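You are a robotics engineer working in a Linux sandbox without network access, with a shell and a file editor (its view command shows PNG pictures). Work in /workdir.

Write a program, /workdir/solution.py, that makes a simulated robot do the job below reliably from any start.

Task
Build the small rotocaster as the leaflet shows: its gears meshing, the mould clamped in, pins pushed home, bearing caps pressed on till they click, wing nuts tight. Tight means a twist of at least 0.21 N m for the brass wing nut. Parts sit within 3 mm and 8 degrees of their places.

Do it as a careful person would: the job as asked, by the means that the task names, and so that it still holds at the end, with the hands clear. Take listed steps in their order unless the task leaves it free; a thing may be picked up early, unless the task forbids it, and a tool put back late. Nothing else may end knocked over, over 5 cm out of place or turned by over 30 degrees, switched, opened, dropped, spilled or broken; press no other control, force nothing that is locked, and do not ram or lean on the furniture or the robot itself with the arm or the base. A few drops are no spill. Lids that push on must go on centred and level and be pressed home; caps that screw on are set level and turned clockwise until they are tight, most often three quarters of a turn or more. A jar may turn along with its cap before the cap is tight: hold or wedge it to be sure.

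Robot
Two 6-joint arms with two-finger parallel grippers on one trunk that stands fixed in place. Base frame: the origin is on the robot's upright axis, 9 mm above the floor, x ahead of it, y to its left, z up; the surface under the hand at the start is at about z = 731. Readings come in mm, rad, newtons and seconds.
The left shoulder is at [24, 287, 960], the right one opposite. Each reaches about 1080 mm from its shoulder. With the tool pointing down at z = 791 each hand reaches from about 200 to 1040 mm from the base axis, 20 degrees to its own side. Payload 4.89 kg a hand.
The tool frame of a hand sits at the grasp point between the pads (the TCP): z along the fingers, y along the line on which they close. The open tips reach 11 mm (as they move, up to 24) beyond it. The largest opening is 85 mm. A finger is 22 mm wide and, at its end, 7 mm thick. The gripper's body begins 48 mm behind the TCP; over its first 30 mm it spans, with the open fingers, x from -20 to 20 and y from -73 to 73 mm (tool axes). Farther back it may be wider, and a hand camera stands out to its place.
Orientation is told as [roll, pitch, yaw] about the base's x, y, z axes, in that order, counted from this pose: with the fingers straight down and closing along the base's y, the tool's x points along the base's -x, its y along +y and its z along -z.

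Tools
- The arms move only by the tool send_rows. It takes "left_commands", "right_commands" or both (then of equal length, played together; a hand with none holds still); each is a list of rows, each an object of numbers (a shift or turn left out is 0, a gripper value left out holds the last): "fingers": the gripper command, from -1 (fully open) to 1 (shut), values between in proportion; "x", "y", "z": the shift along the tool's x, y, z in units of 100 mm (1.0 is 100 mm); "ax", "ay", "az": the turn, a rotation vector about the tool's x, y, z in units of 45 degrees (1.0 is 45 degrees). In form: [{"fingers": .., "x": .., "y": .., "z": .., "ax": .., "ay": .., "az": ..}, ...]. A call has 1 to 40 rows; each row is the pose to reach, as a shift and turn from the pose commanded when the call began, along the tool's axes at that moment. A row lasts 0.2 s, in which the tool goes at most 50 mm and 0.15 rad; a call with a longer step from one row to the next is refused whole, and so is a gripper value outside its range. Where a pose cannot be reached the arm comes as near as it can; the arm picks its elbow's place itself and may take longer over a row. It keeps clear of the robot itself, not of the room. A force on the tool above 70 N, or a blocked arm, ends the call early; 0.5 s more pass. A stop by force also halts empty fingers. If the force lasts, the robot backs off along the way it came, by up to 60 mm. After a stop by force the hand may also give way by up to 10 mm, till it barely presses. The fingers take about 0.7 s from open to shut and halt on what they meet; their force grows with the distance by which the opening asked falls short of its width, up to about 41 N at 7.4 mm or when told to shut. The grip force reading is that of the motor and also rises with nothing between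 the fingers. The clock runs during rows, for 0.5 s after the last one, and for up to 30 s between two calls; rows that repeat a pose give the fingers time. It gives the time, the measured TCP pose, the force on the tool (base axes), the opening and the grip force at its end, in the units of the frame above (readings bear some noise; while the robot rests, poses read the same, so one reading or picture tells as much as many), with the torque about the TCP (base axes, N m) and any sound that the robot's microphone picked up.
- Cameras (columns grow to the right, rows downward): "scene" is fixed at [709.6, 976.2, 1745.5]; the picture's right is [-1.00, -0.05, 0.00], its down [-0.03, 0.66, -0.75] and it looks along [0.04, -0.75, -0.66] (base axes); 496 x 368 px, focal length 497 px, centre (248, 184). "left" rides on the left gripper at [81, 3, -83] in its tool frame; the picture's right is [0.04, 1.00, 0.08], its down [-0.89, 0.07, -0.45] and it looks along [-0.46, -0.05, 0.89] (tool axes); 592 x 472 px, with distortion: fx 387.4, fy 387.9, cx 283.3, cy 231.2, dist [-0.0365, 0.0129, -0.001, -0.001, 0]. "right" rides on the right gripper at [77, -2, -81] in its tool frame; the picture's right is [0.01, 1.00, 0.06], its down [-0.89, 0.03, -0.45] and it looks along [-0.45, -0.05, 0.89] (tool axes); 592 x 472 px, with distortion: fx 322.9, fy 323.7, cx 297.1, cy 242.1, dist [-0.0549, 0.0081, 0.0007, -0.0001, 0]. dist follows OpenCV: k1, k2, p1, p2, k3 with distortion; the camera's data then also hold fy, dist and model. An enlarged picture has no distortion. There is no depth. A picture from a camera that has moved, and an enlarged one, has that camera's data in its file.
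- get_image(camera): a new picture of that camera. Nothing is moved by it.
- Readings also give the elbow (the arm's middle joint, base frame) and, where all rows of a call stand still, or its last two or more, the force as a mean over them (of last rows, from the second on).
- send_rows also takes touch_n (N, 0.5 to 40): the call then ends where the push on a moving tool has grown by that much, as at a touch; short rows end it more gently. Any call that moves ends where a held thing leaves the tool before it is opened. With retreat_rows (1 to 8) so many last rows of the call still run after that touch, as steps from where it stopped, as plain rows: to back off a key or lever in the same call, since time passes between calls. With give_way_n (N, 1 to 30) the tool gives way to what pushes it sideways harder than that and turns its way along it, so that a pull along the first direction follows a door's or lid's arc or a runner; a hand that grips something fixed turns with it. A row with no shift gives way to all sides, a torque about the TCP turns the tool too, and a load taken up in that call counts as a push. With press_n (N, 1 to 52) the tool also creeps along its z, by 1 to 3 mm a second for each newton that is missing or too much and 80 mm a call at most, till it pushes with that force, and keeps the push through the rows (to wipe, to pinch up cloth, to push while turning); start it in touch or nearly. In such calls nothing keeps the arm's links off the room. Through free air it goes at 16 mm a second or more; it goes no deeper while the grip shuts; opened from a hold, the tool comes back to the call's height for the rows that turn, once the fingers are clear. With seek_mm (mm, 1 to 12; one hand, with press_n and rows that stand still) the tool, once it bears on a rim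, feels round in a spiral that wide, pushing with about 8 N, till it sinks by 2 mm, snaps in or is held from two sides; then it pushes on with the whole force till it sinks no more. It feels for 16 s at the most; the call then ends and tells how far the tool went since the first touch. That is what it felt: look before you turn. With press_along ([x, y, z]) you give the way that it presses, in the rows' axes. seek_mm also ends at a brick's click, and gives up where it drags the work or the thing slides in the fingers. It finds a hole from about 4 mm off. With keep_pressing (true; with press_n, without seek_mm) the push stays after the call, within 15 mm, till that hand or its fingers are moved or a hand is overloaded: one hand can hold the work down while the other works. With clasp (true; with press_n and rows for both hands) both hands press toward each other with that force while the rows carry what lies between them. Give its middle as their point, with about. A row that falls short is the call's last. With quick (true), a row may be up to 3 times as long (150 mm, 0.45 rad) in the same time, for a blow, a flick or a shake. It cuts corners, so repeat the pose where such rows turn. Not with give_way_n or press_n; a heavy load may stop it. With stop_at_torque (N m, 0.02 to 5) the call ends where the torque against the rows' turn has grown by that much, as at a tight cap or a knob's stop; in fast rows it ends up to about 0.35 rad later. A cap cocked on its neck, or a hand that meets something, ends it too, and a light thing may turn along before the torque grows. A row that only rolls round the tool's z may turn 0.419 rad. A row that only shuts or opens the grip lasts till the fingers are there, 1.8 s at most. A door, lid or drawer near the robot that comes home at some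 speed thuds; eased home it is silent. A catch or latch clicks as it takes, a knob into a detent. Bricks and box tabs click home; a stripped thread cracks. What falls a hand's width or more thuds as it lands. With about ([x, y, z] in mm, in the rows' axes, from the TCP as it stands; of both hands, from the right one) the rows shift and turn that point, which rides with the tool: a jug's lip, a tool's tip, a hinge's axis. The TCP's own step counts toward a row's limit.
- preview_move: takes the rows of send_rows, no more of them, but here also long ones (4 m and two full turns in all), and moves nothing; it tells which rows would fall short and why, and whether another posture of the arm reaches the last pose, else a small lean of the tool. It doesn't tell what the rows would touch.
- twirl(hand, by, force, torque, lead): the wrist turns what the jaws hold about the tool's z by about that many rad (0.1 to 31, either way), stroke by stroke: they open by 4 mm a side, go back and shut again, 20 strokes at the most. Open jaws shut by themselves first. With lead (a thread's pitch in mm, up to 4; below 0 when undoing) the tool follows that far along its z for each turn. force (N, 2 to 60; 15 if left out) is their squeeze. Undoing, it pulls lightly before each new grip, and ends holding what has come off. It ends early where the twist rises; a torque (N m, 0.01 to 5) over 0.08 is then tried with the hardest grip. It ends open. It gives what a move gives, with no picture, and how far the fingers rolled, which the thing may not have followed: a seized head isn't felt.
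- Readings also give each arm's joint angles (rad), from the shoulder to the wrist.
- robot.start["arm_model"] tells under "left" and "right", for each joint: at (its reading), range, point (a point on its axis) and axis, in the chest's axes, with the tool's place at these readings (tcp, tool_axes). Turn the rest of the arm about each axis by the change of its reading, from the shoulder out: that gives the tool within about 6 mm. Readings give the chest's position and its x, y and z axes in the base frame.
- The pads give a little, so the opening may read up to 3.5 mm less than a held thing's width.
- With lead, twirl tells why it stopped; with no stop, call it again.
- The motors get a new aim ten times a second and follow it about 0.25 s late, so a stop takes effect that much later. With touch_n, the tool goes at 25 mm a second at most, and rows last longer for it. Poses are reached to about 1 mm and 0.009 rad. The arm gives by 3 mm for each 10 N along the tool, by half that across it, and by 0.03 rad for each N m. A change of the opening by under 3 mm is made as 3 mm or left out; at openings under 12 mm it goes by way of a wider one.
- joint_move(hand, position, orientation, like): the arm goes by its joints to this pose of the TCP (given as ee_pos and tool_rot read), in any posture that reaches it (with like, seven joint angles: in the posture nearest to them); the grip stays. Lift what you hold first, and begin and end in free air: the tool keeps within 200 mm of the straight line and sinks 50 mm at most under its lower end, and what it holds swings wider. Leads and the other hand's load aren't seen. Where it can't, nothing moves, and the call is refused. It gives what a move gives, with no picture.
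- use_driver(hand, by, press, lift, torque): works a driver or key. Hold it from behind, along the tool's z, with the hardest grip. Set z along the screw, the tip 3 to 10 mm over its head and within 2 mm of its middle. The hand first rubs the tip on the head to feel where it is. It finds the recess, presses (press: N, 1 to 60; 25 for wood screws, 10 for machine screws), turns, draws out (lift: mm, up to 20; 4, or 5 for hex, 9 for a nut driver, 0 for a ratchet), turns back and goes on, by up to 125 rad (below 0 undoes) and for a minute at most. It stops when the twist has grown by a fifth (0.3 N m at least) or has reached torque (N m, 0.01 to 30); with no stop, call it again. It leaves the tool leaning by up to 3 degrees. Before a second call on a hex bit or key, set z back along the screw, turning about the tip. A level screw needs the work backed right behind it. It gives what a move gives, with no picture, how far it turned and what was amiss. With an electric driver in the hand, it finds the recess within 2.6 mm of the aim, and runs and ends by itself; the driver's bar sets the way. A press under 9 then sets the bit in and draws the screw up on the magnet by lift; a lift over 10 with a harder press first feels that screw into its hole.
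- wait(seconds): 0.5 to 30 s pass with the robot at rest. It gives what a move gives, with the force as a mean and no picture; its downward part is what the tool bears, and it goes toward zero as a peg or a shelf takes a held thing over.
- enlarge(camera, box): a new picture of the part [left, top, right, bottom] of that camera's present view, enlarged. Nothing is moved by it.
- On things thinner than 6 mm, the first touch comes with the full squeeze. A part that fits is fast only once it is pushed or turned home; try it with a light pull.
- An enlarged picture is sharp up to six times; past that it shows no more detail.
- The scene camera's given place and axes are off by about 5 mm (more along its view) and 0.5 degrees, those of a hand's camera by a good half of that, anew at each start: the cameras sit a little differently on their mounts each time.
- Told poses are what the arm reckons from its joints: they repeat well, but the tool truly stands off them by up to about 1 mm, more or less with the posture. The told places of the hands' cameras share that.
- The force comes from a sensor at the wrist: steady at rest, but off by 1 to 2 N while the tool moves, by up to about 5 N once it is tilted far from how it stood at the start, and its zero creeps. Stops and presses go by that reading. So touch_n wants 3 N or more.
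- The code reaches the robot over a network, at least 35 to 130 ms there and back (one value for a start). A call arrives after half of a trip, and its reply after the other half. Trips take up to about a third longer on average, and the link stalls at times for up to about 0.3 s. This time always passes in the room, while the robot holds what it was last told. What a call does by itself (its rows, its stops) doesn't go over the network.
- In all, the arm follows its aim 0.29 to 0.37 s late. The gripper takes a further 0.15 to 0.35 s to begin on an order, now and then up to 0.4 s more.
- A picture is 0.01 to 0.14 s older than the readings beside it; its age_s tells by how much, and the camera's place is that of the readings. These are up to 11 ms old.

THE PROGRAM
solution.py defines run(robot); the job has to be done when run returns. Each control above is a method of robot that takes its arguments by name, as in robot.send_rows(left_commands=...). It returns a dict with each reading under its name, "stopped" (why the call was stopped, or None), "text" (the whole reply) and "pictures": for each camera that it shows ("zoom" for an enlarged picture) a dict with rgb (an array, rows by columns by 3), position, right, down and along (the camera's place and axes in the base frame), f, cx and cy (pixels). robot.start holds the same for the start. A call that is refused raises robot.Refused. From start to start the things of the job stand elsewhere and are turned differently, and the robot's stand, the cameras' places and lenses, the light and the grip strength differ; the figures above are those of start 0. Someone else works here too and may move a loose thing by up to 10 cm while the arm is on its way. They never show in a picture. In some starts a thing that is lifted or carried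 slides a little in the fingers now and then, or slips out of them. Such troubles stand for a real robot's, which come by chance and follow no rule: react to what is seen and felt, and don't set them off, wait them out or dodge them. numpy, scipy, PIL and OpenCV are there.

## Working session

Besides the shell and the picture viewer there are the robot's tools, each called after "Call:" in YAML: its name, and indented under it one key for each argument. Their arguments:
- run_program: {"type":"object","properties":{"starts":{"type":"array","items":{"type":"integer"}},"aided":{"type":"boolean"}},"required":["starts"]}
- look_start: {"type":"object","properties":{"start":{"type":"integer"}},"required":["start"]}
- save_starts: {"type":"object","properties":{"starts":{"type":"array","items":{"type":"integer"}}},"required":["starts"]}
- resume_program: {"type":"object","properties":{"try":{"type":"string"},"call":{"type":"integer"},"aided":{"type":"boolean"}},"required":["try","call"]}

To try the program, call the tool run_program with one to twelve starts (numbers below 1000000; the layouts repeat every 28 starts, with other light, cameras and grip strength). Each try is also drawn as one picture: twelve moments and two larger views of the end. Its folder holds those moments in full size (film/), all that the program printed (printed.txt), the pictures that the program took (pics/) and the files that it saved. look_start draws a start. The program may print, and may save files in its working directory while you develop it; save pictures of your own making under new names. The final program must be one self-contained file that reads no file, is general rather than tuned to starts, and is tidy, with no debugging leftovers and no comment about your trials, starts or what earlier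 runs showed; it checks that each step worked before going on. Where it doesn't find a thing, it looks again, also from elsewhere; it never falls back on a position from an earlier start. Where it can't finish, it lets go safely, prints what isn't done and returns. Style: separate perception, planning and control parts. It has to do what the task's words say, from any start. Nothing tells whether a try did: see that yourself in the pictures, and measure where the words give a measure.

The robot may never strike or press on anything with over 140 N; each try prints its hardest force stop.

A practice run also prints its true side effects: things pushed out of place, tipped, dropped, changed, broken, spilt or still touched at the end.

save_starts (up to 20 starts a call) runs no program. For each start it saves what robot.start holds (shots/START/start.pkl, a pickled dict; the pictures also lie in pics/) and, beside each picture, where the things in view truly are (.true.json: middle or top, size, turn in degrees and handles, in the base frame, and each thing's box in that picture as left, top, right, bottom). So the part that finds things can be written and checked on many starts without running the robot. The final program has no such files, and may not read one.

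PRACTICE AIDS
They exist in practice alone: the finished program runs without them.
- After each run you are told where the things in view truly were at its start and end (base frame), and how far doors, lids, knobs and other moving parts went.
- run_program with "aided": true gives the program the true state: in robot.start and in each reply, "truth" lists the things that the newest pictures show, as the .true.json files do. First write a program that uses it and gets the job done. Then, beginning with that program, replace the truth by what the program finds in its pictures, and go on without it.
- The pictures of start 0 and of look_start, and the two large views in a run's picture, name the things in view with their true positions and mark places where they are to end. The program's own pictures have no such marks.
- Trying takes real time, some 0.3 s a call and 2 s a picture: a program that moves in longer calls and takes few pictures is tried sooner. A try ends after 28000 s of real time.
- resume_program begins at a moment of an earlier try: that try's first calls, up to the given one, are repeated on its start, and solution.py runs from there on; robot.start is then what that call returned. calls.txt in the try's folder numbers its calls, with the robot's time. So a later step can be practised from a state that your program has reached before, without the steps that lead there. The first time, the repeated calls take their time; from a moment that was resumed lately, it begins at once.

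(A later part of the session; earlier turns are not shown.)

```bash
cd /workdir; cat src/00_head.py src/10_geometry.py src/20_kit.py
```

```text
"""Builds the small rotocaster that the leaflet shows.

The file has these parts: geometry, the kit, the robot's body, perception, planning, control and the job.
Lengths are in mm, angles in rad and poses are 4 x 4 matrices.
"""
import itertools
from contextlib import contextmanager
from dataclasses import dataclass, field, replace
from functools import cached_property, lru_cache, partial

import cv2
import numpy as np
from scipy.optimize import least_squares
from scipy.spatial.transform import Rotation


class Setback(Exception):
    """A step didn't work as planned."""
# ======================================================================================================================
# Geometry
# ======================================================================================================================

X, Y, Z = np.eye(3)
DEG = np.pi / 180
DICE = np.random.default_rng(0)


def dot(a, b):
    return np.einsum("...i,...i->...", a, b)


def cross(a, b):
    return a[..., (1, 2, 0)] * b[..., (2, 0, 1)] - a[..., (2, 0, 1)] * b[..., (1, 2, 0)]


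def norm(v):
    return np.sqrt(dot(v, v))


def unit(v):
    return v / np.maximum(norm(v), 1e-9)[..., None]


def turn(vector):
    return cv2.Rodrigues(np.array(vector, float))[0]


def turns(vectors):
    return Rotation.from_rotvec(vectors.reshape(-1, 3)).as_matrix().reshape(*vectors.shape, 3)


def turn_vector(rotation):
    return Rotation.from_matrix(rotation).as_rotvec()


def pose(position=(0, 0, 0), rotation=None):
    result = np.eye(4)
    result[:3, 3] = position
    if rotation is not None:
        result[:3, :3] = rotation
    return result


def inverse(frame):
    return pose(-frame[:3, :3].T @ frame[:3, 3], frame[:3, :3].T)


def apply(frame, points):
    return np.asarray(points, float) @ frame[:3, :3].T + frame[:3, 3]


def shifted(frame, shift):
    return pose(frame[:3, 3] + shift, frame[:3, :3])


def nudged(frame, step, pivot):
    """The frame turned by step[3:6] about the pivot and shifted by step[:3]."""
    rotation = turn(step[3:6])
    return pose(pivot + step[:3] + rotation @ (frame[:3, 3] - pivot), rotation @ frame[:3, :3])


def difference(a, b, point=(0, 0, 0)):
    """The shift of a point that rides with the frame, and the turn, that lead from b to a."""
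    return np.r_[apply(a, point) - apply(b, point), turn_vector(a[:3, :3] @ b[:3, :3].T)]


def between(a, b, share):
    return nudged(a, share * difference(b, a), a[:3, 3])


def frame_along(axis):
    """Some right-handed axes whose third is the given one."""
    first = unit(cross(np.eye(3)[np.argmax(np.abs(axis), -1) - 1], axis))
    return np.stack([first, cross(axis, first), axis], -1)


@dataclass
class Boxes:
    """Oriented boxes: centres (n, 3), axes (n, 3, 3) and half sizes (n, 3), each grown by a radius (n)."""
    centres: np.ndarray
    axes: np.ndarray
    halves: np.ndarray
    radii: np.ndarray

    @staticmethod
    def of(solids):
        return Boxes(*(np.array([getattr(s, name) for s in solids]) for name in ("centre", "axes", "half")),
                     np.zeros(len(solids)))

    @staticmethod
    def capsules(starts, ends, radii):
        starts, ends = np.array(starts, float), np.array(ends, float)
        return Boxes((starts + ends) / 2, frame_along(unit(ends - starts)), np.outer(norm(ends - starts) / 2, Z),
                     np.array(radii, float))

    @staticmethod
    def join(groups):
        return Boxes(*(np.concatenate([getattr(g, name) for g in groups])
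                       for name in ("centres", "axes", "halves", "radii")))

    def moved(self, frame):
        return Boxes(apply(frame, self.centres), frame[:3, :3] @ self.axes, self.halves, self.radii)

    @property
    def corners(self):
        signs = np.array(list(itertools.product((-1, 1), repeat=3)))
        return self.centres[:, None] + (signs * (self.halves + self.radii[:, None])[:, None]) @ self.axes.mT

    def reach(self, direction):
        """How far the boxes reach along a direction."""
        return np.max(self.centres @ direction + dot(np.abs(direction @ self.axes), self.halves) + self.radii)

    def local(self, points):
        """The points (m, 3) in the axes of each box: (m, n, 3)."""
        flat = points @ self.axes.transpose(1, 0, 2).reshape(3, -1)
        return flat.reshape(len(points), len(self.axes), 3) - np.einsum("ni,nij->nj", self.centres, self.axes)

    def crossings(self, eye, points, margin=0.0):
        """The shares of the way from the eye to each point at which it enters and leaves each box."""
        start = self.local(eye[None])
        way = self.local(points) - start
        way[np.abs(way) < 1e-9] = 1e-9
        halves = np.sign(way) * (self.halves + (self.radii + margin)[:, None])
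        near, far = (-halves - start) / way, (halves - start) / way
        return (np.maximum(np.maximum(near[..., 0], near[..., 1]), near[..., 2]),
                np.minimum(np.minimum(far[..., 0], far[..., 1]), far[..., 2]), start, way)

    def blocks(self, eye, points, margin=0.0):
        near, far, _, _ = self.crossings(eye, points, margin)
        return ((near < far) & (near > 0) & (near < 1)).any(1)

    def gap(self, other, limit=30.0):
        """A lower bound on the distance to other boxes (below zero where they overlap), at most the limit."""
        spans = [np.einsum("nij,nj->ni", np.abs(b.axes), b.halves) + b.radii[:, None] for b in (self, other)]
        offsets = other.centres[None] - self.centres[:, None]
        i, j = np.nonzero((np.abs(offsets) < spans[0][:, None] + spans[1][None] + limit).all(-1))
        if not len(i):
            return limit
        a, b = self.axes[i].transpose(0, 2, 1), other.axes[j].transpose(0, 2, 1)
        crossed = cross(a[:, :, None], b[:, None]).reshape(-1, 9, 3) + 1e-7 * a[:, :1]
        lines = unit(np.concatenate([a, b, crossed, offsets[i, j, None] + 1e-7], 1))
        apart = np.abs(dot(lines, offsets[i, j, None]))
        for boxes, k in ((self, i), (other, j)):
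            apart -= dot(np.abs(lines @ boxes.axes[k]), boxes.halves[k, None]) + boxes.radii[k, None]
        return min(limit, apart.max(1).min())


@dataclass
class Solid:
    """A box, or a rod along its third axis. With no material it is a cut; a rough one has no edges to go by."""
    centre: np.ndarray
    axes: np.ndarray
    half: np.ndarray
    material: str
    rounding: float = 0.0
    is_rod: bool = False
    is_rough: bool = False


def box(xs, ys, zs, material=None, rounding=0.0, rotation=np.eye(3)):
    """A box between the given bounds; a single number is a width about zero."""
    bounds = np.array([(-v / 2, v / 2) if np.isscalar(v) else sorted(v) for v in (xs, ys, zs)], float)
    return Solid(bounds.mean(1), rotation, np.ptp(bounds, axis=1) / 2, material, rounding)


def rod(start, along, length, diameter, material=None, rounding=0.0):
    half = np.array([diameter, diameter, length], float) / 2
    return Solid(np.array(start, float) + along * length / 2, frame_along(along), half, material, rounding, True)


def rough(solid):
    return replace(solid, is_rough=True)


class Shape:
    """A rigid shape made of solids and cuts, with samples of its edges and of its faces."""

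    def __init__(self, solids, scale=1.0, spacing=3.0):
        self.solids = [replace(s, centre=s.centre * scale, half=s.half * scale) for s in solids]
        self.spacing = spacing * scale
        self.all = Boxes.of(self.solids)
        self.boxes = Boxes.of([s for s in self.solids if s.material])
        self.is_rod = np.array([s.is_rod for s in self.solids])
        self.is_cut = np.array([s.material is None for s in self.solids])
        self.high = np.array([self.boxes.reach(axis) for axis in np.eye(3)])
        self.low = -np.array([self.boxes.reach(-axis) for axis in np.eye(3)])
        self.centre = (self.low + self.high) / 2
        self.radius = norm(self.high - self.low) / 2
        self.corners = np.array(list(itertools.product(*zip(self.low, self.high))))
        self.edges = self._sample_edges()
        self.flanks = self._sample_flanks()
        self.faces = self._sample_faces()
        materials, counts = np.unique(self.faces[2], return_counts=True)
        self.material = str(materials[counts.argmax()])

    def contains(self, points, material=None):
        local = np.abs(self.all.local(points))
        halves = self.all.halves + 0.01
        inside = (local < halves).all(-1) & (~self.is_rod | (norm(local[..., :2]) < halves[:, 0]))
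        counted = [s.material == material for s in self.solids] if material else ~self.is_cut
        return inside[:, counted].any(1) & ~inside[:, self.is_cut].any(1)

    def blocks(self, eye, points):
        """For each point, whether the shape lies between it and the eye."""
        near, far, start, way = self.all.crossings(eye, points, 0.02 * self.is_cut)
        if self.is_rod.any():
            s, w = start[:, self.is_rod, :2], way[:, self.is_rod, :2]
            middle, radii = -dot(s, w) / dot(w, w), self.all.halves[self.is_rod, 0]
            chord = np.sqrt(np.maximum(middle ** 2 - (dot(s, s) - radii ** 2) / dot(w, w), 0))
            near[:, self.is_rod] = np.maximum(near[:, self.is_rod], middle - chord)
            far[:, self.is_rod] = np.minimum(far[:, self.is_rod], middle + chord)
        stops = np.where(self.is_cut, far, near) + 1e-6
        ray, solid = np.nonzero((near < far) & (stops > 0) & (stops < 1))
        inside = (near[ray] < stops[ray, solid, None]) & (stops[ray, solid, None] < far[ray])
        blocked = np.zeros(len(points), bool)
        blocked[ray[inside[:, ~self.is_cut].any(1) & ~inside[:, self.is_cut].any(1)]] = True
        return blocked

    def _steps(self, half, spacing):
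        count = max(1, round(2 * half / spacing))
        return ((np.arange(count) + 0.5) / count * 2 - 1) * half

    def _ring(self, solid, spacing):
        count = max(12, round(2 * np.pi * solid.half[0] / spacing))
        angles = (np.arange(count) + 0.5) / count * 2 * np.pi
        return np.c_[np.cos(angles), np.sin(angles)] @ solid.axes.T[:2]

    def _sample_edges(self):
        """Rows of point, the normals of the two faces that meet there, and rounding, on all outward edges."""
        rows = []
        for solid in (s for s in self.solids if not s.is_rough):
            axes = solid.axes.T
            if solid.is_rod:
                for end, out in itertools.product((-1, 1), self._ring(solid, self.spacing / 2)):
                    point = solid.centre + end * solid.half[2] * axes[2] + solid.half[0] * out
                    rows.append(np.r_[point, out, axes[2], solid.rounding])
                continue
            for (i, j, k), a, b in itertools.product(((0, 1, 2), (1, 2, 0), (2, 0, 1)), (-1, 1), (-1, 1)):
                middle = solid.centre + a * solid.half[i] * axes[i] + b * solid.half[j] * axes[j]
                for step in self._steps(solid.half[k] - solid.rounding, min(self.spacing, max(2, solid.half[k] / 2))):
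                    rows.append(np.r_[middle + step * axes[k], axes[i], axes[j], solid.rounding])
        rows = np.array(rows)
        signs = np.array(list(itertools.product((-1, 1), repeat=2)))
        filled = np.array([self.contains(rows[:, :3] + 0.1 * (a * rows[:, 3:6] + b * rows[:, 6:9])) for a, b in signs])
        outward = -signs[filled.argmax(0)]
        rows[:, 3:6] *= outward[:, :1]
        rows[:, 6:9] *= outward[:, 1:]
        return rows[filled.sum(0) == 1]

    def _sample_flanks(self):
        """Rows of point on the axis, axis and signed radius, for the outlines of rods."""
        rows = [np.r_[s.centre + step * s.axes[:, 2], s.axes[:, 2], side * s.half[0]]
                for s in self.solids if s.is_rod and s.material and s.half[2] > 1.5 and not s.is_rough
                for step in self._steps(s.half[2] - s.rounding, min(self.spacing, s.half[2] / 1.5))
                for side in (-1, 1)]
        return np.array(rows).reshape(-1, 7)

    def _sample_faces(self):
        """Points, normals and materials on the outer faces."""
        samples = []
        for solid in (s for s in self.solids if s.material):
            axes, spacing = solid.axes.T, 1.5 * self.spacing
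            if solid.is_rod:
                samples += [(solid.centre + step * axes[2] + solid.half[0] * out, out, solid.material)
                            for out in self._ring(solid, spacing)[::2] for step in self._steps(solid.half[2], spacing)]
                continue
            for (i, j, k), side in itertools.product(((0, 1, 2), (1, 2, 0), (2, 0, 1)), (-1, 1)):
                middle = solid.centre + side * solid.half[k] * axes[k]
                samples += [(middle + a * axes[i] + b * axes[j], side * axes[k], solid.material)
                            for a in self._steps(solid.half[i], spacing) for b in self._steps(solid.half[j], spacing)]
        points, normals, materials = map(np.array, zip(*samples))
        bare = self.contains(points - 0.1 * normals) & ~self.contains(points + 0.1 * normals)
        return points[bare], normals[bare], materials[bare]

    def outline(self, eye):
        """Points, tangents and outward directions of the edges that face an eye given in the shape's frame."""
        points, first, second, rounding = np.split(self.edges, (3, 6, 9), axis=1)
        sight = unit(eye - points)
        facing = np.c_[dot(first, sight), dot(second, sight)]
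        tangents = cross(first, second)
        sideways = unit(cross(tangents, sight))
        sideways *= np.sign(dot(sideways, first + second))[:, None]
        outward = np.where(facing.min(1, keepdims=True) > 0, unit(first + second), sideways)
        points = points + rounding * (outward - first - second)
        keep = (facing.max(1) > 0.05) & (np.abs(dot(tangents, sight)) < 0.95)
        centres, axes, radii = np.split(self.flanks, (3, 6), axis=1)
        across = cross(axes, unit(eye - centres))
        broadside = norm(across) > 0.3
        across = unit(across)
        return (np.r_[points[keep], (centres + radii * across)[broadside]], np.r_[tangents[keep], axes[broadside]],
                np.r_[(outward * (0.15 + rounding * 0.5))[keep], (0.15 * np.sign(radii) * across)[broadside]])
# ======================================================================================================================
# The kit
# ======================================================================================================================
# Each part is drawn as it stands in the machine: x along the base toward the crank, y toward the gears, z up.

SIDES = (1, -1)
HALF_TURN = turn(np.pi * Z)
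FLIPS = (HALF_TURN, turn(np.pi * X), turn(np.pi * Y))


@dataclass
class Pinch:
    """A place where the pads can hold a part: its middle, the line of closing, the width, and how poor it is."""
    point: tuple
    axis: np.ndarray
    width: float
    cost: float = 0.0


@dataclass
class Kind:
    """A kind of part: alike lists the turns that leave it the same, and the spacing is that of its edges' samples."""
    count: int
    solids: list
    pinches: list
    alike: tuple = ()
    spacing: float = 3.0


def both_sides(make):
    return [item for side in SIDES for item in make(side)]


KIT = {
    "rest": Kind(
        2, [box(18, 156, (0, 108.8), "orange", 1.2)],
        [Pinch((0, y, 96), X, 18, abs(y) / 40) for y in (0, 30, -30, 62, -62)],
        FLIPS, 6),
    "base": Kind(
        1, [box(340, 190, (0, 20), "pine", 0.8)] + both_sides(lambda s: [
            box((124 * s, 166 * s), 88, (20, 54), "pine", 0.8), box((135.5 * s, 154.5 * s), 57, (20, 54)),
            rod((124 * s, 0, 41), s * X, 42, 9), box((40.5 * s, 59.5 * s), 157, (9, 20)),
            rod((145 * s, 36.3, 54), Z, 0.3, 8, "steel"), rod((145 * s, -36.3, 54), Z, 0.3, 8, "steel")]),
        [Pinch((145, y, 41), X, 42, abs(y) / 60) for y in (0, 30, -30)],
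        (HALF_TURN,), 6),
    "upright": Kind(
        2, [box(18, 56, (0, 116), "pine", 1.2), box(18, 11, (105, 116), None, 1.2), rod((-9, 0, 21.6), X, 18, 9)]
        + both_sides(lambda s: [rod((0, 18 * s, 116), Z, 10, 6, "beech", 1.5)]),
        [Pinch((0, 0, 100), Y, 56), Pinch((0, 0, 94), X, 18, 0.2)]
        + both_sides(lambda s: [Pinch((0, 16 * s, 100), X, 18, 0.6)]),
        (HALF_TURN,)),
    "inner frame": Kind(
        1, [box(140, 108, (0, 12), "beech", 0.8), box(88, 52, (6, 12)),
            rod((0, -54, 12), -Y, 28, 8, "steel"), rod((0, 54, 12), Y, 46.5, 8, "steel"),
            rough(rod((0, 100.5, 12), Y, 5, 13, "brass")), rough(rod((0, 105.5, 12), Y, 2.5, 22, "brass"))]
        + both_sides(lambda s: [
            box(140, (40 * s, 54 * s), (12, 24), "beech", 0.8), box((56 * s, 70 * s), 80, (12, 24), "beech", 0.8),
            rod((0, 54 * s, 12), s * Y, 9, 16, "steel"), rod((0, 47 * s, 24), Z, 47.4, 6, "steel", 1)]),
        both_sides(lambda s: [Pinch((63 * s, 0, 15.5), X, 14), Pinch((0, 47 * s, 52), Y, 6, 3),
                              Pinch((60 * s, 0, 12), Z, 24, 2)]),
        spacing=4),
    "outer frame": Kind(
        1, [box((156, 176), 8, (8, 16), "steel", 0.5), rough(box((-118, -110), (-10, 103), (1.2, 22.8), "black")),
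            rod((-110, 92.7, 12), X, 86, 6, "steel"), rod((-24, 92.7, 12), X, 10, 12, "brass"),
            rough(rod((-14, 92.7, 12), X, 2.5, 22, "brass")), rough(rod((-11.5, 92.7, 12), X, 5, 13, "brass")),
            box((-97, -87), (80, 100), (5, 19), "steel", 0.5), box((-45, -35), (80, 100), (5, 19), "steel", 0.5)]
        + both_sides(lambda s: [
            box(210, (64 * s, 80 * s), (0, 24), "pine", 0.8), box((89 * s, 105 * s), 128, (0, 24), "pine", 0.8),
            box(9, (64 * s, 80 * s), (7.7, 24), None, 0.8), rod((105 * s, 0, 12), s * X, 51, 10, "steel"),
            rod((127 * s, 0, 12), s * X, 8, 18, "steel"), rod((15, 72 * s, 24), Z, 10, 6, "beech", 1.5),
            rod((-15, 72 * s, 24), Z, 10, 6, "beech", 1.5)]),
        [Pinch((14, 72, 12), Y, 16), Pinch((0, -72, 12), Y, 16, 0.3)]
        + both_sides(lambda s: [Pinch((97, 24 * s, 12), X, 16, 2)]),
        spacing=4),
    "mould": Kind(
        1, [box(86, 50, (0, 46), "white", 1), rod((43, 0, 23), X, 8, 17.5, "black", 1)],
        [Pinch((x, 0, 36), Y, 50, abs(x) / 40) for x in (0, 18, -18, 31, -31)]
        + [Pinch((x, 14, 23), Z, 46, 1) for x in (0, -31)],
        FLIPS[1:2]),
    "clamp bar": Kind(
        1, [box(20, 120, (0, 12), "beech", 0.8)] + both_sides(lambda s: [rod((0, 47 * s, 0), Z, 12, 7.7)]),
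        [Pinch((0, y, 6), X, 20, abs(y) / 30) for y in (0, 25, -25)] + [Pinch((0, 0, 6), Z, 12, 1)],
        FLIPS),
    "crank": Kind(
        1, [box((0, 22), (-72, 12), 22, "black", 0.8), box((0, 20), 9, 9),
            rod((22, -60, 0), X, 34, 18, "orange", 3)],
        [Pinch((11, -39.5, 0), X, 22), Pinch((36, -60, 0), Y, 18, 1), Pinch((11, -30, 0), Z, 22, 2)]),
    "long cap": Kind(
        2, [box(18, 56, (0, 16), "blue", 0.6)] + both_sides(lambda s: [rod((0, 18 * s, 0), Z, 16, 7)]),
        [Pinch((0, 0, 8), Y, 56), Pinch((0, 0, 8), X, 18, 0.3)],
        FLIPS, 2),
    "short cap": Kind(
        2, [box(44, 16, (0, 16), "yellow", 0.6)] + both_sides(lambda s: [rod((15 * s, 0, 0), Z, 16, 7)]),
        [Pinch((0, 0, 8), X, 44), Pinch((0, 0, 8), Y, 16, 0.3)],
        FLIPS, 2),
    "pin": Kind(
        2, [box((0, 26), 18, 18, "red", 2), rod((0, 0, 0), -X, 40, 8, "beech", 2)],
        [Pinch((14, 0, 0), Y, 18)],
        tuple(turn(k * np.pi / 2 * X) for k in (1, 2, 3)), 2),
    "wing nut": Kind(
        2, [rod((0, 0, 0), Z, 7, 13.8, "brass", 1), rod((0, 0, 0), Z, 7, 6.6)]
        + both_sides(lambda s: [box((9.3 * s, 14.2 * s), 3.4, (9, 15), "brass", 0.3),
                                rough(box((5.9 * s, 12.3 * s), 3.4, (2, 13), "brass", 0, turn(0.6 * s * Y)))]),
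        [Pinch((0, 0, 4), Y, 13.8)],
        (HALF_TURN,), 1.2),
}


@lru_cache(maxsize=64)
def shape_of(name, scale):
    return Shape(KIT[name].solids, scale, KIT[name].spacing)


@dataclass(eq=False)
class Part:
    """One part of the kit, where it is believed to be."""
    name: str
    scale: float
    pose: np.ndarray

    @property
    def kind(self):
        return KIT[self.name]

    @property
    def shape(self):
        return shape_of(self.name, round(self.scale, 4))

    @property
    def centre(self):
        return apply(self.pose, self.shape.centre)

    @property
    def corners(self):
        return apply(self.pose, self.shape.corners)

    @property
    def boxes(self):
        return self.shape.boxes.moved(self.pose)

    def at(self, frame):
        return replace(self, pose=frame)

    def same_poses(self, frame):
        """The poses in which the part looks as it does in the given one."""
        middle = self.shape.solids[0].centre
        return [frame] + [frame @ pose(middle - rotation @ middle, rotation) for rotation in self.kind.alike]

    def nearest_pose(self, frames):
        return max(frames, key=lambda frame: np.sum(frame[:3, :3] * self.pose[:3, :3]))

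    def blocks(self, eye, points):
        """For each point, whether the part lies between it and the eye."""
        way, middle = points - eye, self.centre - eye
        near = norm(np.clip(way @ middle / dot(way, way), 0, 1)[:, None] * way - middle) < self.shape.radius
        if near.any():
            back = inverse(self.pose)
            near[near] = self.shape.blocks(apply(back, eye), apply(back, points[near]))
        return near


@dataclass(eq=False)
class Seat:
    """Where a part goes on its host, over what depth it is guided, and along which of its own axes it goes in.

    The nose is the point of the part that goes in first. The backing is the point of the machine, in the base's
    frame, that has to be held against a level push.
    """
    name: str
    host: str
    position: tuple
    depth: float
    way: np.ndarray = field(default_factory=lambda: -Z)
    rotation: np.ndarray = field(default_factory=lambda: np.eye(3))
    nose: tuple = (0, 0, 0)
    backing: tuple = None

    def frame(self, host):
        return host.pose @ pose(np.multiply(self.position, host.scale), self.rotation)

    def poses(self, part, host):
        """The poses in which the part may go in; a nut may start at any angle."""
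        if self.name == "wing nut":
            return [self.frame(host) @ pose(rotation=turn(angle * DEG * Z)) for angle in range(0, 360, 30)]
        return part.same_poses(self.frame(host))

    def direction(self, host):
        return self.frame(host)[:3, :3] @ self.way

    def mouth(self, host):
        return apply(self.frame(host), (self.nose - self.way * self.depth) * host.scale)

    def offset(self, part, host):
        """The part's shift and turn from its place, in the seat's axes."""
        frame = self.frame(host)
        off = difference(part.at(frame).nearest_pose(part.same_poses(part.pose)), frame).reshape(2, 3) @ frame[:3, :3]
        return off.ravel() * (1, 1, 1, 1, 1, self.name != "wing nut")

    def holds(self, part, host, leeway=1.0):
        """Whether the part is home."""
        off = self.offset(part, host) / leeway
        return norm(off[:3]) < 2.5 and off[:3] @ self.way > -1.5 and norm(off[3:]) < 8 * DEG

    def guides(self, part, host):
        """Whether the part has gone in, at least part of the way."""
        off = self.offset(part, host)
        return (norm(cross(off[:3], self.way)) < 2.5 and abs(off[:3] @ self.way) < self.depth * host.scale
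                and norm(cross(off[3:], self.way)) < 8 * DEG)


# The leaflet's steps, in its order.
SEATS = [
    *(Seat("upright", "base", (145 * s, 0, 20), 34) for s in SIDES),
    Seat("pin", "base", (166, 0, 41), 40, -X, nose=(-40, 0, 0), backing=(-166, 0, 41)),
    Seat("pin", "base", (-166, 0, 41), 40, -X, HALF_TURN, nose=(-40, 0, 0), backing=(166, 0, 41)),
    *(Seat("rest", "base", (50 * s, 0, 9), 11) for s in SIDES),
    Seat("outer frame", "base", (0, 0, 117.5), 16),
    *(Seat("long cap", "upright", (0, 0, 116), 10) for s in SIDES),
    Seat("inner frame", "outer frame", (0, 0, 0), 21),
    *(Seat("short cap", "outer frame", (0, -72 * s, 24), 10) for s in SIDES),
    Seat("mould", "inner frame", (0, 0, 6), 6),
    Seat("clamp bar", "inner frame", (0, 0, 52), 19.4),
    *(Seat("wing nut", "inner frame", (0, -47 * s, 64), 7.4) for s in SIDES),
    Seat("crank", "outer frame", (156.5, 0, 12), 19.5, -X, backing=(-166, 0, 41)),
]
```

```bash
cd /workdir; cat src/30_body.py src/40_views.py
```

```text
# ======================================================================================================================
# The robot's body
# ======================================================================================================================

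HANDS = {"left": 1, "right": -1}
WIDEST = 85.2
UPPER_ARM, FOREARM, WRIST_OFFSET, WRIST_LINK, HAND_LENGTH = 425, 392, 134, 100, 242
ROLL_LIMIT = 2.97


def tip_reach(width):
    """How far the finger tips reach beyond the TCP at an opening."""
    return np.sqrt(57.5 ** 2 - (width / 2 - 5.6) ** 2) - 33.5


def finger_link(side, start, end, breadth, thickness):
    start, end = (np.array([0, side * y, z]) for y, z in (start, end))
    along = unit(end - start)
    return Solid((start + end) / 2, np.c_[X, cross(along, X), along],
                 np.array([breadth, thickness, norm(end - start) + thickness / 2]) / 2, "black")


@lru_cache(maxsize=None)
def gripper_boxes(width):
    """The gripper at a whole-numbered opening, in the tool's frame."""
    tip, pad = tip_reach(width), width / 2
    knuckle = (57.6 + 0.072 * width, -61 - 0.3 * width)
    return Boxes.of(both_sides(lambda s: [
        box(22, (s * pad, s * (pad + 7.5)), (tip - 37.5, tip)),
        box(15, (s * (pad + 7), s * (pad + 14)), (tip - 42, tip - 5.5)),
        box(27, (s * (pad + 2), s * (pad + 33)), (tip - 57, tip - 41)),
        finger_link(s, (13.2, -77), (pad + 7.6, tip - 44), 39, 12),
        finger_link(s, (pad + 26.5, tip - 50), knuckle, 27, 12),
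        finger_link(s, (30, -84), knuckle, 27, 14)]) + [
        box(40, 48, (-62, -48)), box((-34, 34), 84, (-100, -60)), box(76, 76, (-150, -100)),
        box((-58, -30), 38, (-121, -81)), box((68, 106), 38, (-116, -74)), box((30, 90), 24, (-135, -95))])


def tool_down(position, roll=0.0, pitch=0.0, yaw=0.0):
    """The tool's pose for angles as the robot tells them."""
    return pose(position, turn(yaw * Z) @ turn(pitch * Y) @ turn(roll * X) @ np.diag([-1.0, 1, -1]))


class ArmModel:
    """The kinematics of one arm, with its elbow up. Its methods but links take one pose or an array of them."""

    def __init__(self, hand, start):
        self.side = HANDS[hand]
        self.root = np.add(start["chest position"], start["arm_model"][hand]["point"][0])

    def _wrist(self, position, pointing):
        """The wrist, the arm's heading, its sideways direction and the fifth axis, shortened near the singularity."""
        wrist = position - HAND_LENGTH * pointing - self.root
        swing = np.arcsin(WRIST_OFFSET / np.maximum(norm(wrist[..., :2]), WRIST_OFFSET))
        angle = (np.arctan2(wrist[..., 1], wrist[..., 0]) + self.side * swing)[..., None]
        ahead, aside = np.cos(angle) * X + np.sin(angle) * Y, np.cos(angle) * Y - np.sin(angle) * X
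        return wrist, ahead, aside, cross(pointing, aside)

    def tool(self, position, pointing, roll):
        """The tool's pose that points a given way with a given roll of the last joint."""
        back = -unit(self._wrist(position, pointing)[3])
        return pose(position, np.stack([back, cross(pointing, back), pointing], 1) @ turn(roll * Z))

    def roll(self, tool):
        fifth = self._wrist(tool[..., :3, 3], tool[..., :3, 2])[3]
        return np.arctan2(dot(tool[..., :3, 1], fifth), -dot(tool[..., :3, 0], fifth))

    def slack(self, tool):
        """How much farther the arm could stretch; below zero where it can't take the pose."""
        pointing = tool[..., :3, 2]
        wrist, ahead, _, fifth = self._wrist(tool[..., :3, 3], pointing)
        bend = wrist - WRIST_LINK * unit(fifth)
        span = np.hypot(dot(bend, ahead), bend[..., 2])
        sound = ((norm(fifth) > 0.45) & (dot(unit(fifth), Z) > -0.8) & (pointing[..., 2] < 0.02) & (span > 260)
                 & (dot(bend, ahead) > 130) & (np.abs(self.roll(tool)) < ROLL_LIMIT))
        return np.where(sound, UPPER_ARM + FOREARM - 6 - span, -np.inf)

    def links(self, tool):
        pointing = tool[:3, 2]
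        wrist, ahead, aside, fifth = self._wrist(tool[:3, 3], pointing)
        inward = -self.side * aside
        bend = wrist - WRIST_LINK * unit(fifth) - WRIST_OFFSET * inward
        rise = np.arctan2(bend[2], bend @ ahead) + np.arccos(
            min(1, (UPPER_ARM ** 2 + bend @ bend - FOREARM ** 2) / (2 * UPPER_ARM * norm(bend))))
        elbow = UPPER_ARM * (np.cos(rise) * ahead + np.sin(rise) * Z)
        ends = self.root + np.array([
            (138 * inward, elbow + 138 * inward), (elbow + 160 * inward, elbow), (elbow, bend),
            (bend - 20 * inward, bend + WRIST_OFFSET * inward), (wrist - 125 * unit(fifth), wrist),
            (wrist - 25 * pointing, wrist + 80 * pointing)])
        return Boxes.capsules(ends[:, 0], ends[:, 1], (62, 62, 48, 44, 44, 44))
# ======================================================================================================================
# Perception: pictures, and fitting the parts' edges to them
# ======================================================================================================================

@dataclass(eq=False)
class Camera:
    """What is learnt of a camera: its shift and turn from its told place, and how it shows white and the table."""
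    error: np.ndarray = field(default_factory=lambda: np.zeros(6))
    white: np.ndarray = None
    table: np.ndarray = None

    @property
    def frame(self):
        return pose(self.error[:3], turn(self.error[3:]))


def camera_frame(picture):
    left, _, right = np.linalg.svd(np.c_[picture["right"], picture["down"], picture["along"]])
    return pose(picture["position"], left @ right)


def sample(image, pixels):
    """The image's values at an (n, 2) list of pixels."""
    grid = np.zeros((len(pixels) // 512 + 1, 512, 2), np.float32)
    grid.reshape(-1, 2)[:len(pixels)] = pixels
    values = cv2.remap(image, grid, None, cv2.INTER_LINEAR, borderMode=cv2.BORDER_REPLICATE)
    return values.reshape(-1, *image.shape[2:])[:len(pixels)]


class View:
    """An undistorted picture with its camera's place, and the robot's links that may hide things in it."""

    def __init__(self, picture, camera, screens):
        self.rgb = np.asarray(picture["rgb"], np.uint8)
        self.size = np.array(self.rgb.shape[1::-1])
        self.focal = picture["f"]
        self.middle = np.array([picture["cx"], picture["cy"]]) - 0.5
        self.told = camera_frame(picture)
        self.camera = camera
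        self.screens = screens
        self.likenesses = {}

    @property
    def frame(self):
        return self.told @ self.camera.frame

    @property
    def eye(self):
        return self.frame[:3, 3]

    @cached_property
    def pyramid(self):
        levels = [cv2.GaussianBlur(self.rgb.astype(np.float32), (0, 0), 0.8)]
        for _ in range(3):
            levels.append(cv2.pyrDown(levels[-1]))
        return levels

    def project(self, points):
        local = apply(inverse(self.frame), points)
        return local[..., :2] / np.maximum(local[..., 2:], 1e-3) * self.focal + self.middle

    def rays(self, pixels):
        return np.c_[(pixels - self.middle) / self.focal, np.ones(len(pixels))] @ self.frame[:3, :3].T

    def sees(self, points, parts):
        """For each point, whether it is in the picture and hidden neither by the robot nor by the parts."""
        pixels, eye = self.project(points), self.eye
        seen = ((pixels > 2) & (pixels < self.size - 3)).all(1)
        for screen in [self.screens, *parts]:
            if seen.any():
                seen[seen] = ~screen.blocks(eye, points[seen])
        return seen


def visible_edges(view, part, parts, floor):
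    """Points and tangents, in the part's frame, of the edges that the view shows, but for those on the table."""
    points, tangents, outward = part.shape.outline(apply(inverse(part.pose), view.eye))
    lifted = apply(part.pose, points + outward)
    seen = lifted[:, 2] > (floor + 1.5 if floor else 1.5 - part.boxes.reach(-Z))
    seen[seen] = view.sees(lifted[seen], {part, *parts})
    return points[seen], tangents[seen]


def measure_edges(view, points, tangents, span):
    """Looks up to span mm to each side of the edges for them in the picture.

    Gives, for each, the normal of the plane of sight in which it was found, the way to that plane and a weight.
    """
    eye, pixels = view.eye, view.project(points)
    along = unit(view.project(points + 0.1 * tangents) - pixels)
    across = along[:, ::-1] * (1, -1)
    pixels_per_mm = view.focal / np.median(norm(points - eye))
    reach = max(2.5, span * pixels_per_mm)
    level = int(np.clip(np.log2(reach / 6), 0, 3))
    step = 0.7 * 2 ** level
    offsets = np.arange(-int(reach / step) - 2, int(reach / step) + 3) * step
    beside = np.array([-1, 0, 1]) * max(0.4 * pixels_per_mm, 1)
    grid = (pixels[:, None, None] + offsets[:, None, None] * across[:, None, None]
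            + beside[:, None] * along[:, None, None])
    profiles = sample(view.pyramid[level], grid.reshape(-1, 2) / 2 ** level).reshape(len(points), -1, 3, 3).mean(2)
    slopes = norm(profiles[:, 2:] - profiles[:, :-2])
    peaks = (slopes[:, 1:-1] >= slopes[:, 2:]) & (slopes[:, 1:-1] > slopes[:, :-2])
    offsets, rows = offsets[2:-2], np.arange(len(points))
    best = (peaks * slopes[:, 1:-1] * np.exp(-1.5 * (offsets / reach) ** 2)).argmax(1)
    before, peak, after = (slopes[rows, best + k] for k in range(3))
    found = offsets[best] + step * np.clip(0.5 * (before - after) / np.minimum(before - 2 * peak + after, -1e-6), -1, 1)
    normals = unit(cross(view.rays(pixels + found[:, None] * across), tangents))
    return normals, dot(normals, eye - points), peaks[rows, best] * peak ** 2 / (peak ** 2 + 10.0 ** 2)


class Guess:
    """Parts that move as one, and how far they may be from where they are believed: (x, y, z, turns), along axes."""

    def __init__(self, parts, doubt, axes=np.eye(3)):
        self.parts = parts
        self.start = parts[0].pose
        spread = np.kron(np.eye(2), axes)
        self.stiffness = spread @ np.diag(1 / np.square(doubt)) @ spread.T
        self.matched, self.sought = 0.0, 0

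    @property
    def pivot(self):
        return self.parts[0].centre

    @property
    def moved(self):
        return difference(self.parts[0].pose, self.start, self.parts[0].shape.centre)

    @property
    def agreement(self):
        """The share of the edges in view that were found where the fit puts them."""
        return self.matched / (self.sought + 4)

    def nudge(self, step):
        pivot = self.pivot
        for part in self.parts:
            part.pose = nudged(part.pose, step, pivot)


def fit(guesses, views, parts, spans, floor=None, cameras=None, scale_doubt=1e-9):
    """Moves the guesses till their edges lie on those in the views, looking ever less far for them.

    The parts may hide them. Cameras, given with their doubts, and the kit's scale can be fitted along with them.
    """
    cameras = cameras or {}
    place = {unknown: np.arange(6) + 6 * k for k, unknown in enumerate([*guesses, *cameras])}
    size = 6 * len(place) + 1
    first_errors = {camera: camera.error for camera in cameras}
    for count, span in enumerate(spans):
        if count % 3 == 0:
            edges = [(guess, part, part.scale, view, *visible_edges(view, part, parts, floor))
                     for guess in guesses for part in guess.parts for view in views]
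        matrix, vector = np.zeros((size, size)), np.zeros(size)
        matrix[-1, -1] = scale_doubt ** -2
        for guess in guesses:
            matrix[np.ix_(place[guess], place[guess])] = guess.stiffness
            vector[place[guess]] = -guess.stiffness @ guess.moved
            guess.matched, guess.sought = 0.0, 0
        for camera, doubt in cameras.items():
            matrix[place[camera], place[camera]] = 1 / np.square(doubt)
            vector[place[camera]] = (first_errors[camera] - camera.error) / np.square(doubt)
        for guess, part, scale, view, points, tangents in edges:
            if len(points) < 3:
                continue
            points, frame = apply(part.pose, points * part.scale / scale), view.frame
            normals, gaps, weights = measure_edges(view, points, tangents @ part.pose[:3, :3].T, span)
            slopes = [normals, cross(points - guess.pivot, normals), dot(normals, points - part.pose[:3, 3])[:, None]]
            columns = [*place[guess], size - 1]
            if view.camera in cameras:
                slopes += [-normals @ frame[:3, :3], -cross(points - frame[:3, 3], normals) @ frame[:3, :3]]
                columns += list(place[view.camera])
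            pixel = norm(part.centre - frame[:3, 3]) / view.focal
            guess.matched += np.sum((np.abs(gaps) < 0.3 + 0.6 * pixel) & (weights > 0.15))
            guess.sought += len(gaps)
            noise = np.hypot(span / 3, 0.4 * pixel)
            weights = weights / (1 + (gaps / noise) ** 2) ** 2 / max(noise, 0.4) ** 2
            slopes = np.hstack(slopes)
            matrix[np.ix_(columns, columns)] += slopes.T @ (slopes * weights[:, None])
            vector[columns] += slopes.T @ (weights * gaps)
        step = np.linalg.solve(matrix, vector)
        for guess in guesses:
            guess.nudge(step[place[guess]])
            for part in guess.parts:
                part.scale *= 1 + round(step[-1], 6)
        for camera in cameras:
            camera.error = camera.error + step[place[camera]]


def matched_rays(views):
    """Specks that two views share: the views' numbers (n, 2), the rays in the cameras' axes (n, 2, 3) and colours."""
    finder = cv2.SIFT_create(nfeatures=900, contrastThreshold=0.012)
    specks = [finder.detectAndCompute(cv2.cvtColor(view.rgb, cv2.COLOR_RGB2GRAY), None) for view in views]
    pixels = [np.array([speck.pt for speck in found]) - 0.25 for found, _ in specks]
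    pairs, rays, colours = [], [], []
    for a, b in itertools.combinations([k for k in range(len(views)) if len(pixels[k]) > 5], 2):
        for best, second in cv2.BFMatcher().knnMatch(specks[a][1], specks[b][1], k=2):
            if best.distance < 0.7 * second.distance:
                ends = ((views[a], pixels[a][best.queryIdx]), (views[b], pixels[b][best.trainIdx]))
                pairs.append((a, b))
                rays.append([np.r_[(pixel - view.middle) / view.focal, 1] for view, pixel in ends])
                colours.append(views[a].pyramid[1][int(ends[0][1][1] / 2), int(ends[0][1][0] / 2)])
    return np.array(pairs), unit(np.array(rays)), np.array(colours)


def calibrate(camera, views):
    """Sets the camera's error so that the rays to shared specks meet, and gives the specks' places and colours."""
    views = [view for view in views if view.camera is camera]
    pairs, rays, colours = matched_rays(views)
    told = np.array([view.told for view in views])

    def lines(error):
        frames = (told @ pose(error[:3], turn(error[3:])))[pairs]
        return frames[..., :3, 3], np.einsum("nkij,nkj->nki", frames[..., :3, :3], rays)

    def misses(error):
        eyes, ways = lines(error)
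        across = unit(eyes[:, 0] - eyes[:, 1])
        planes = cross(across[:, None], ways)
        return 400 * dot(planes[:, 0], ways[:, 1]) / norm(planes).mean(1)

    near = np.abs(misses(camera.error)) < 20
    for noise in (6, 2, 0.7, 0.3):
        camera.error = least_squares(lambda error: misses(error)[near], camera.error, loss="cauchy", f_scale=noise,
                                     x_scale=(1, 1, 1, 0.005, 0.005, 0.005)).x
    eyes, ways = lines(camera.error)
    normal = cross(ways[:, 0], ways[:, 1])
    depth = dot(cross(eyes[:, 1] - eyes[:, 0], ways[:, 1]), normal) / dot(normal, normal)
    good = (np.abs(misses(camera.error)) < 1) & (norm(normal) > 0.15)
    return (eyes[:, 0] + depth[:, None] * ways[:, 0])[good], colours[good]
```

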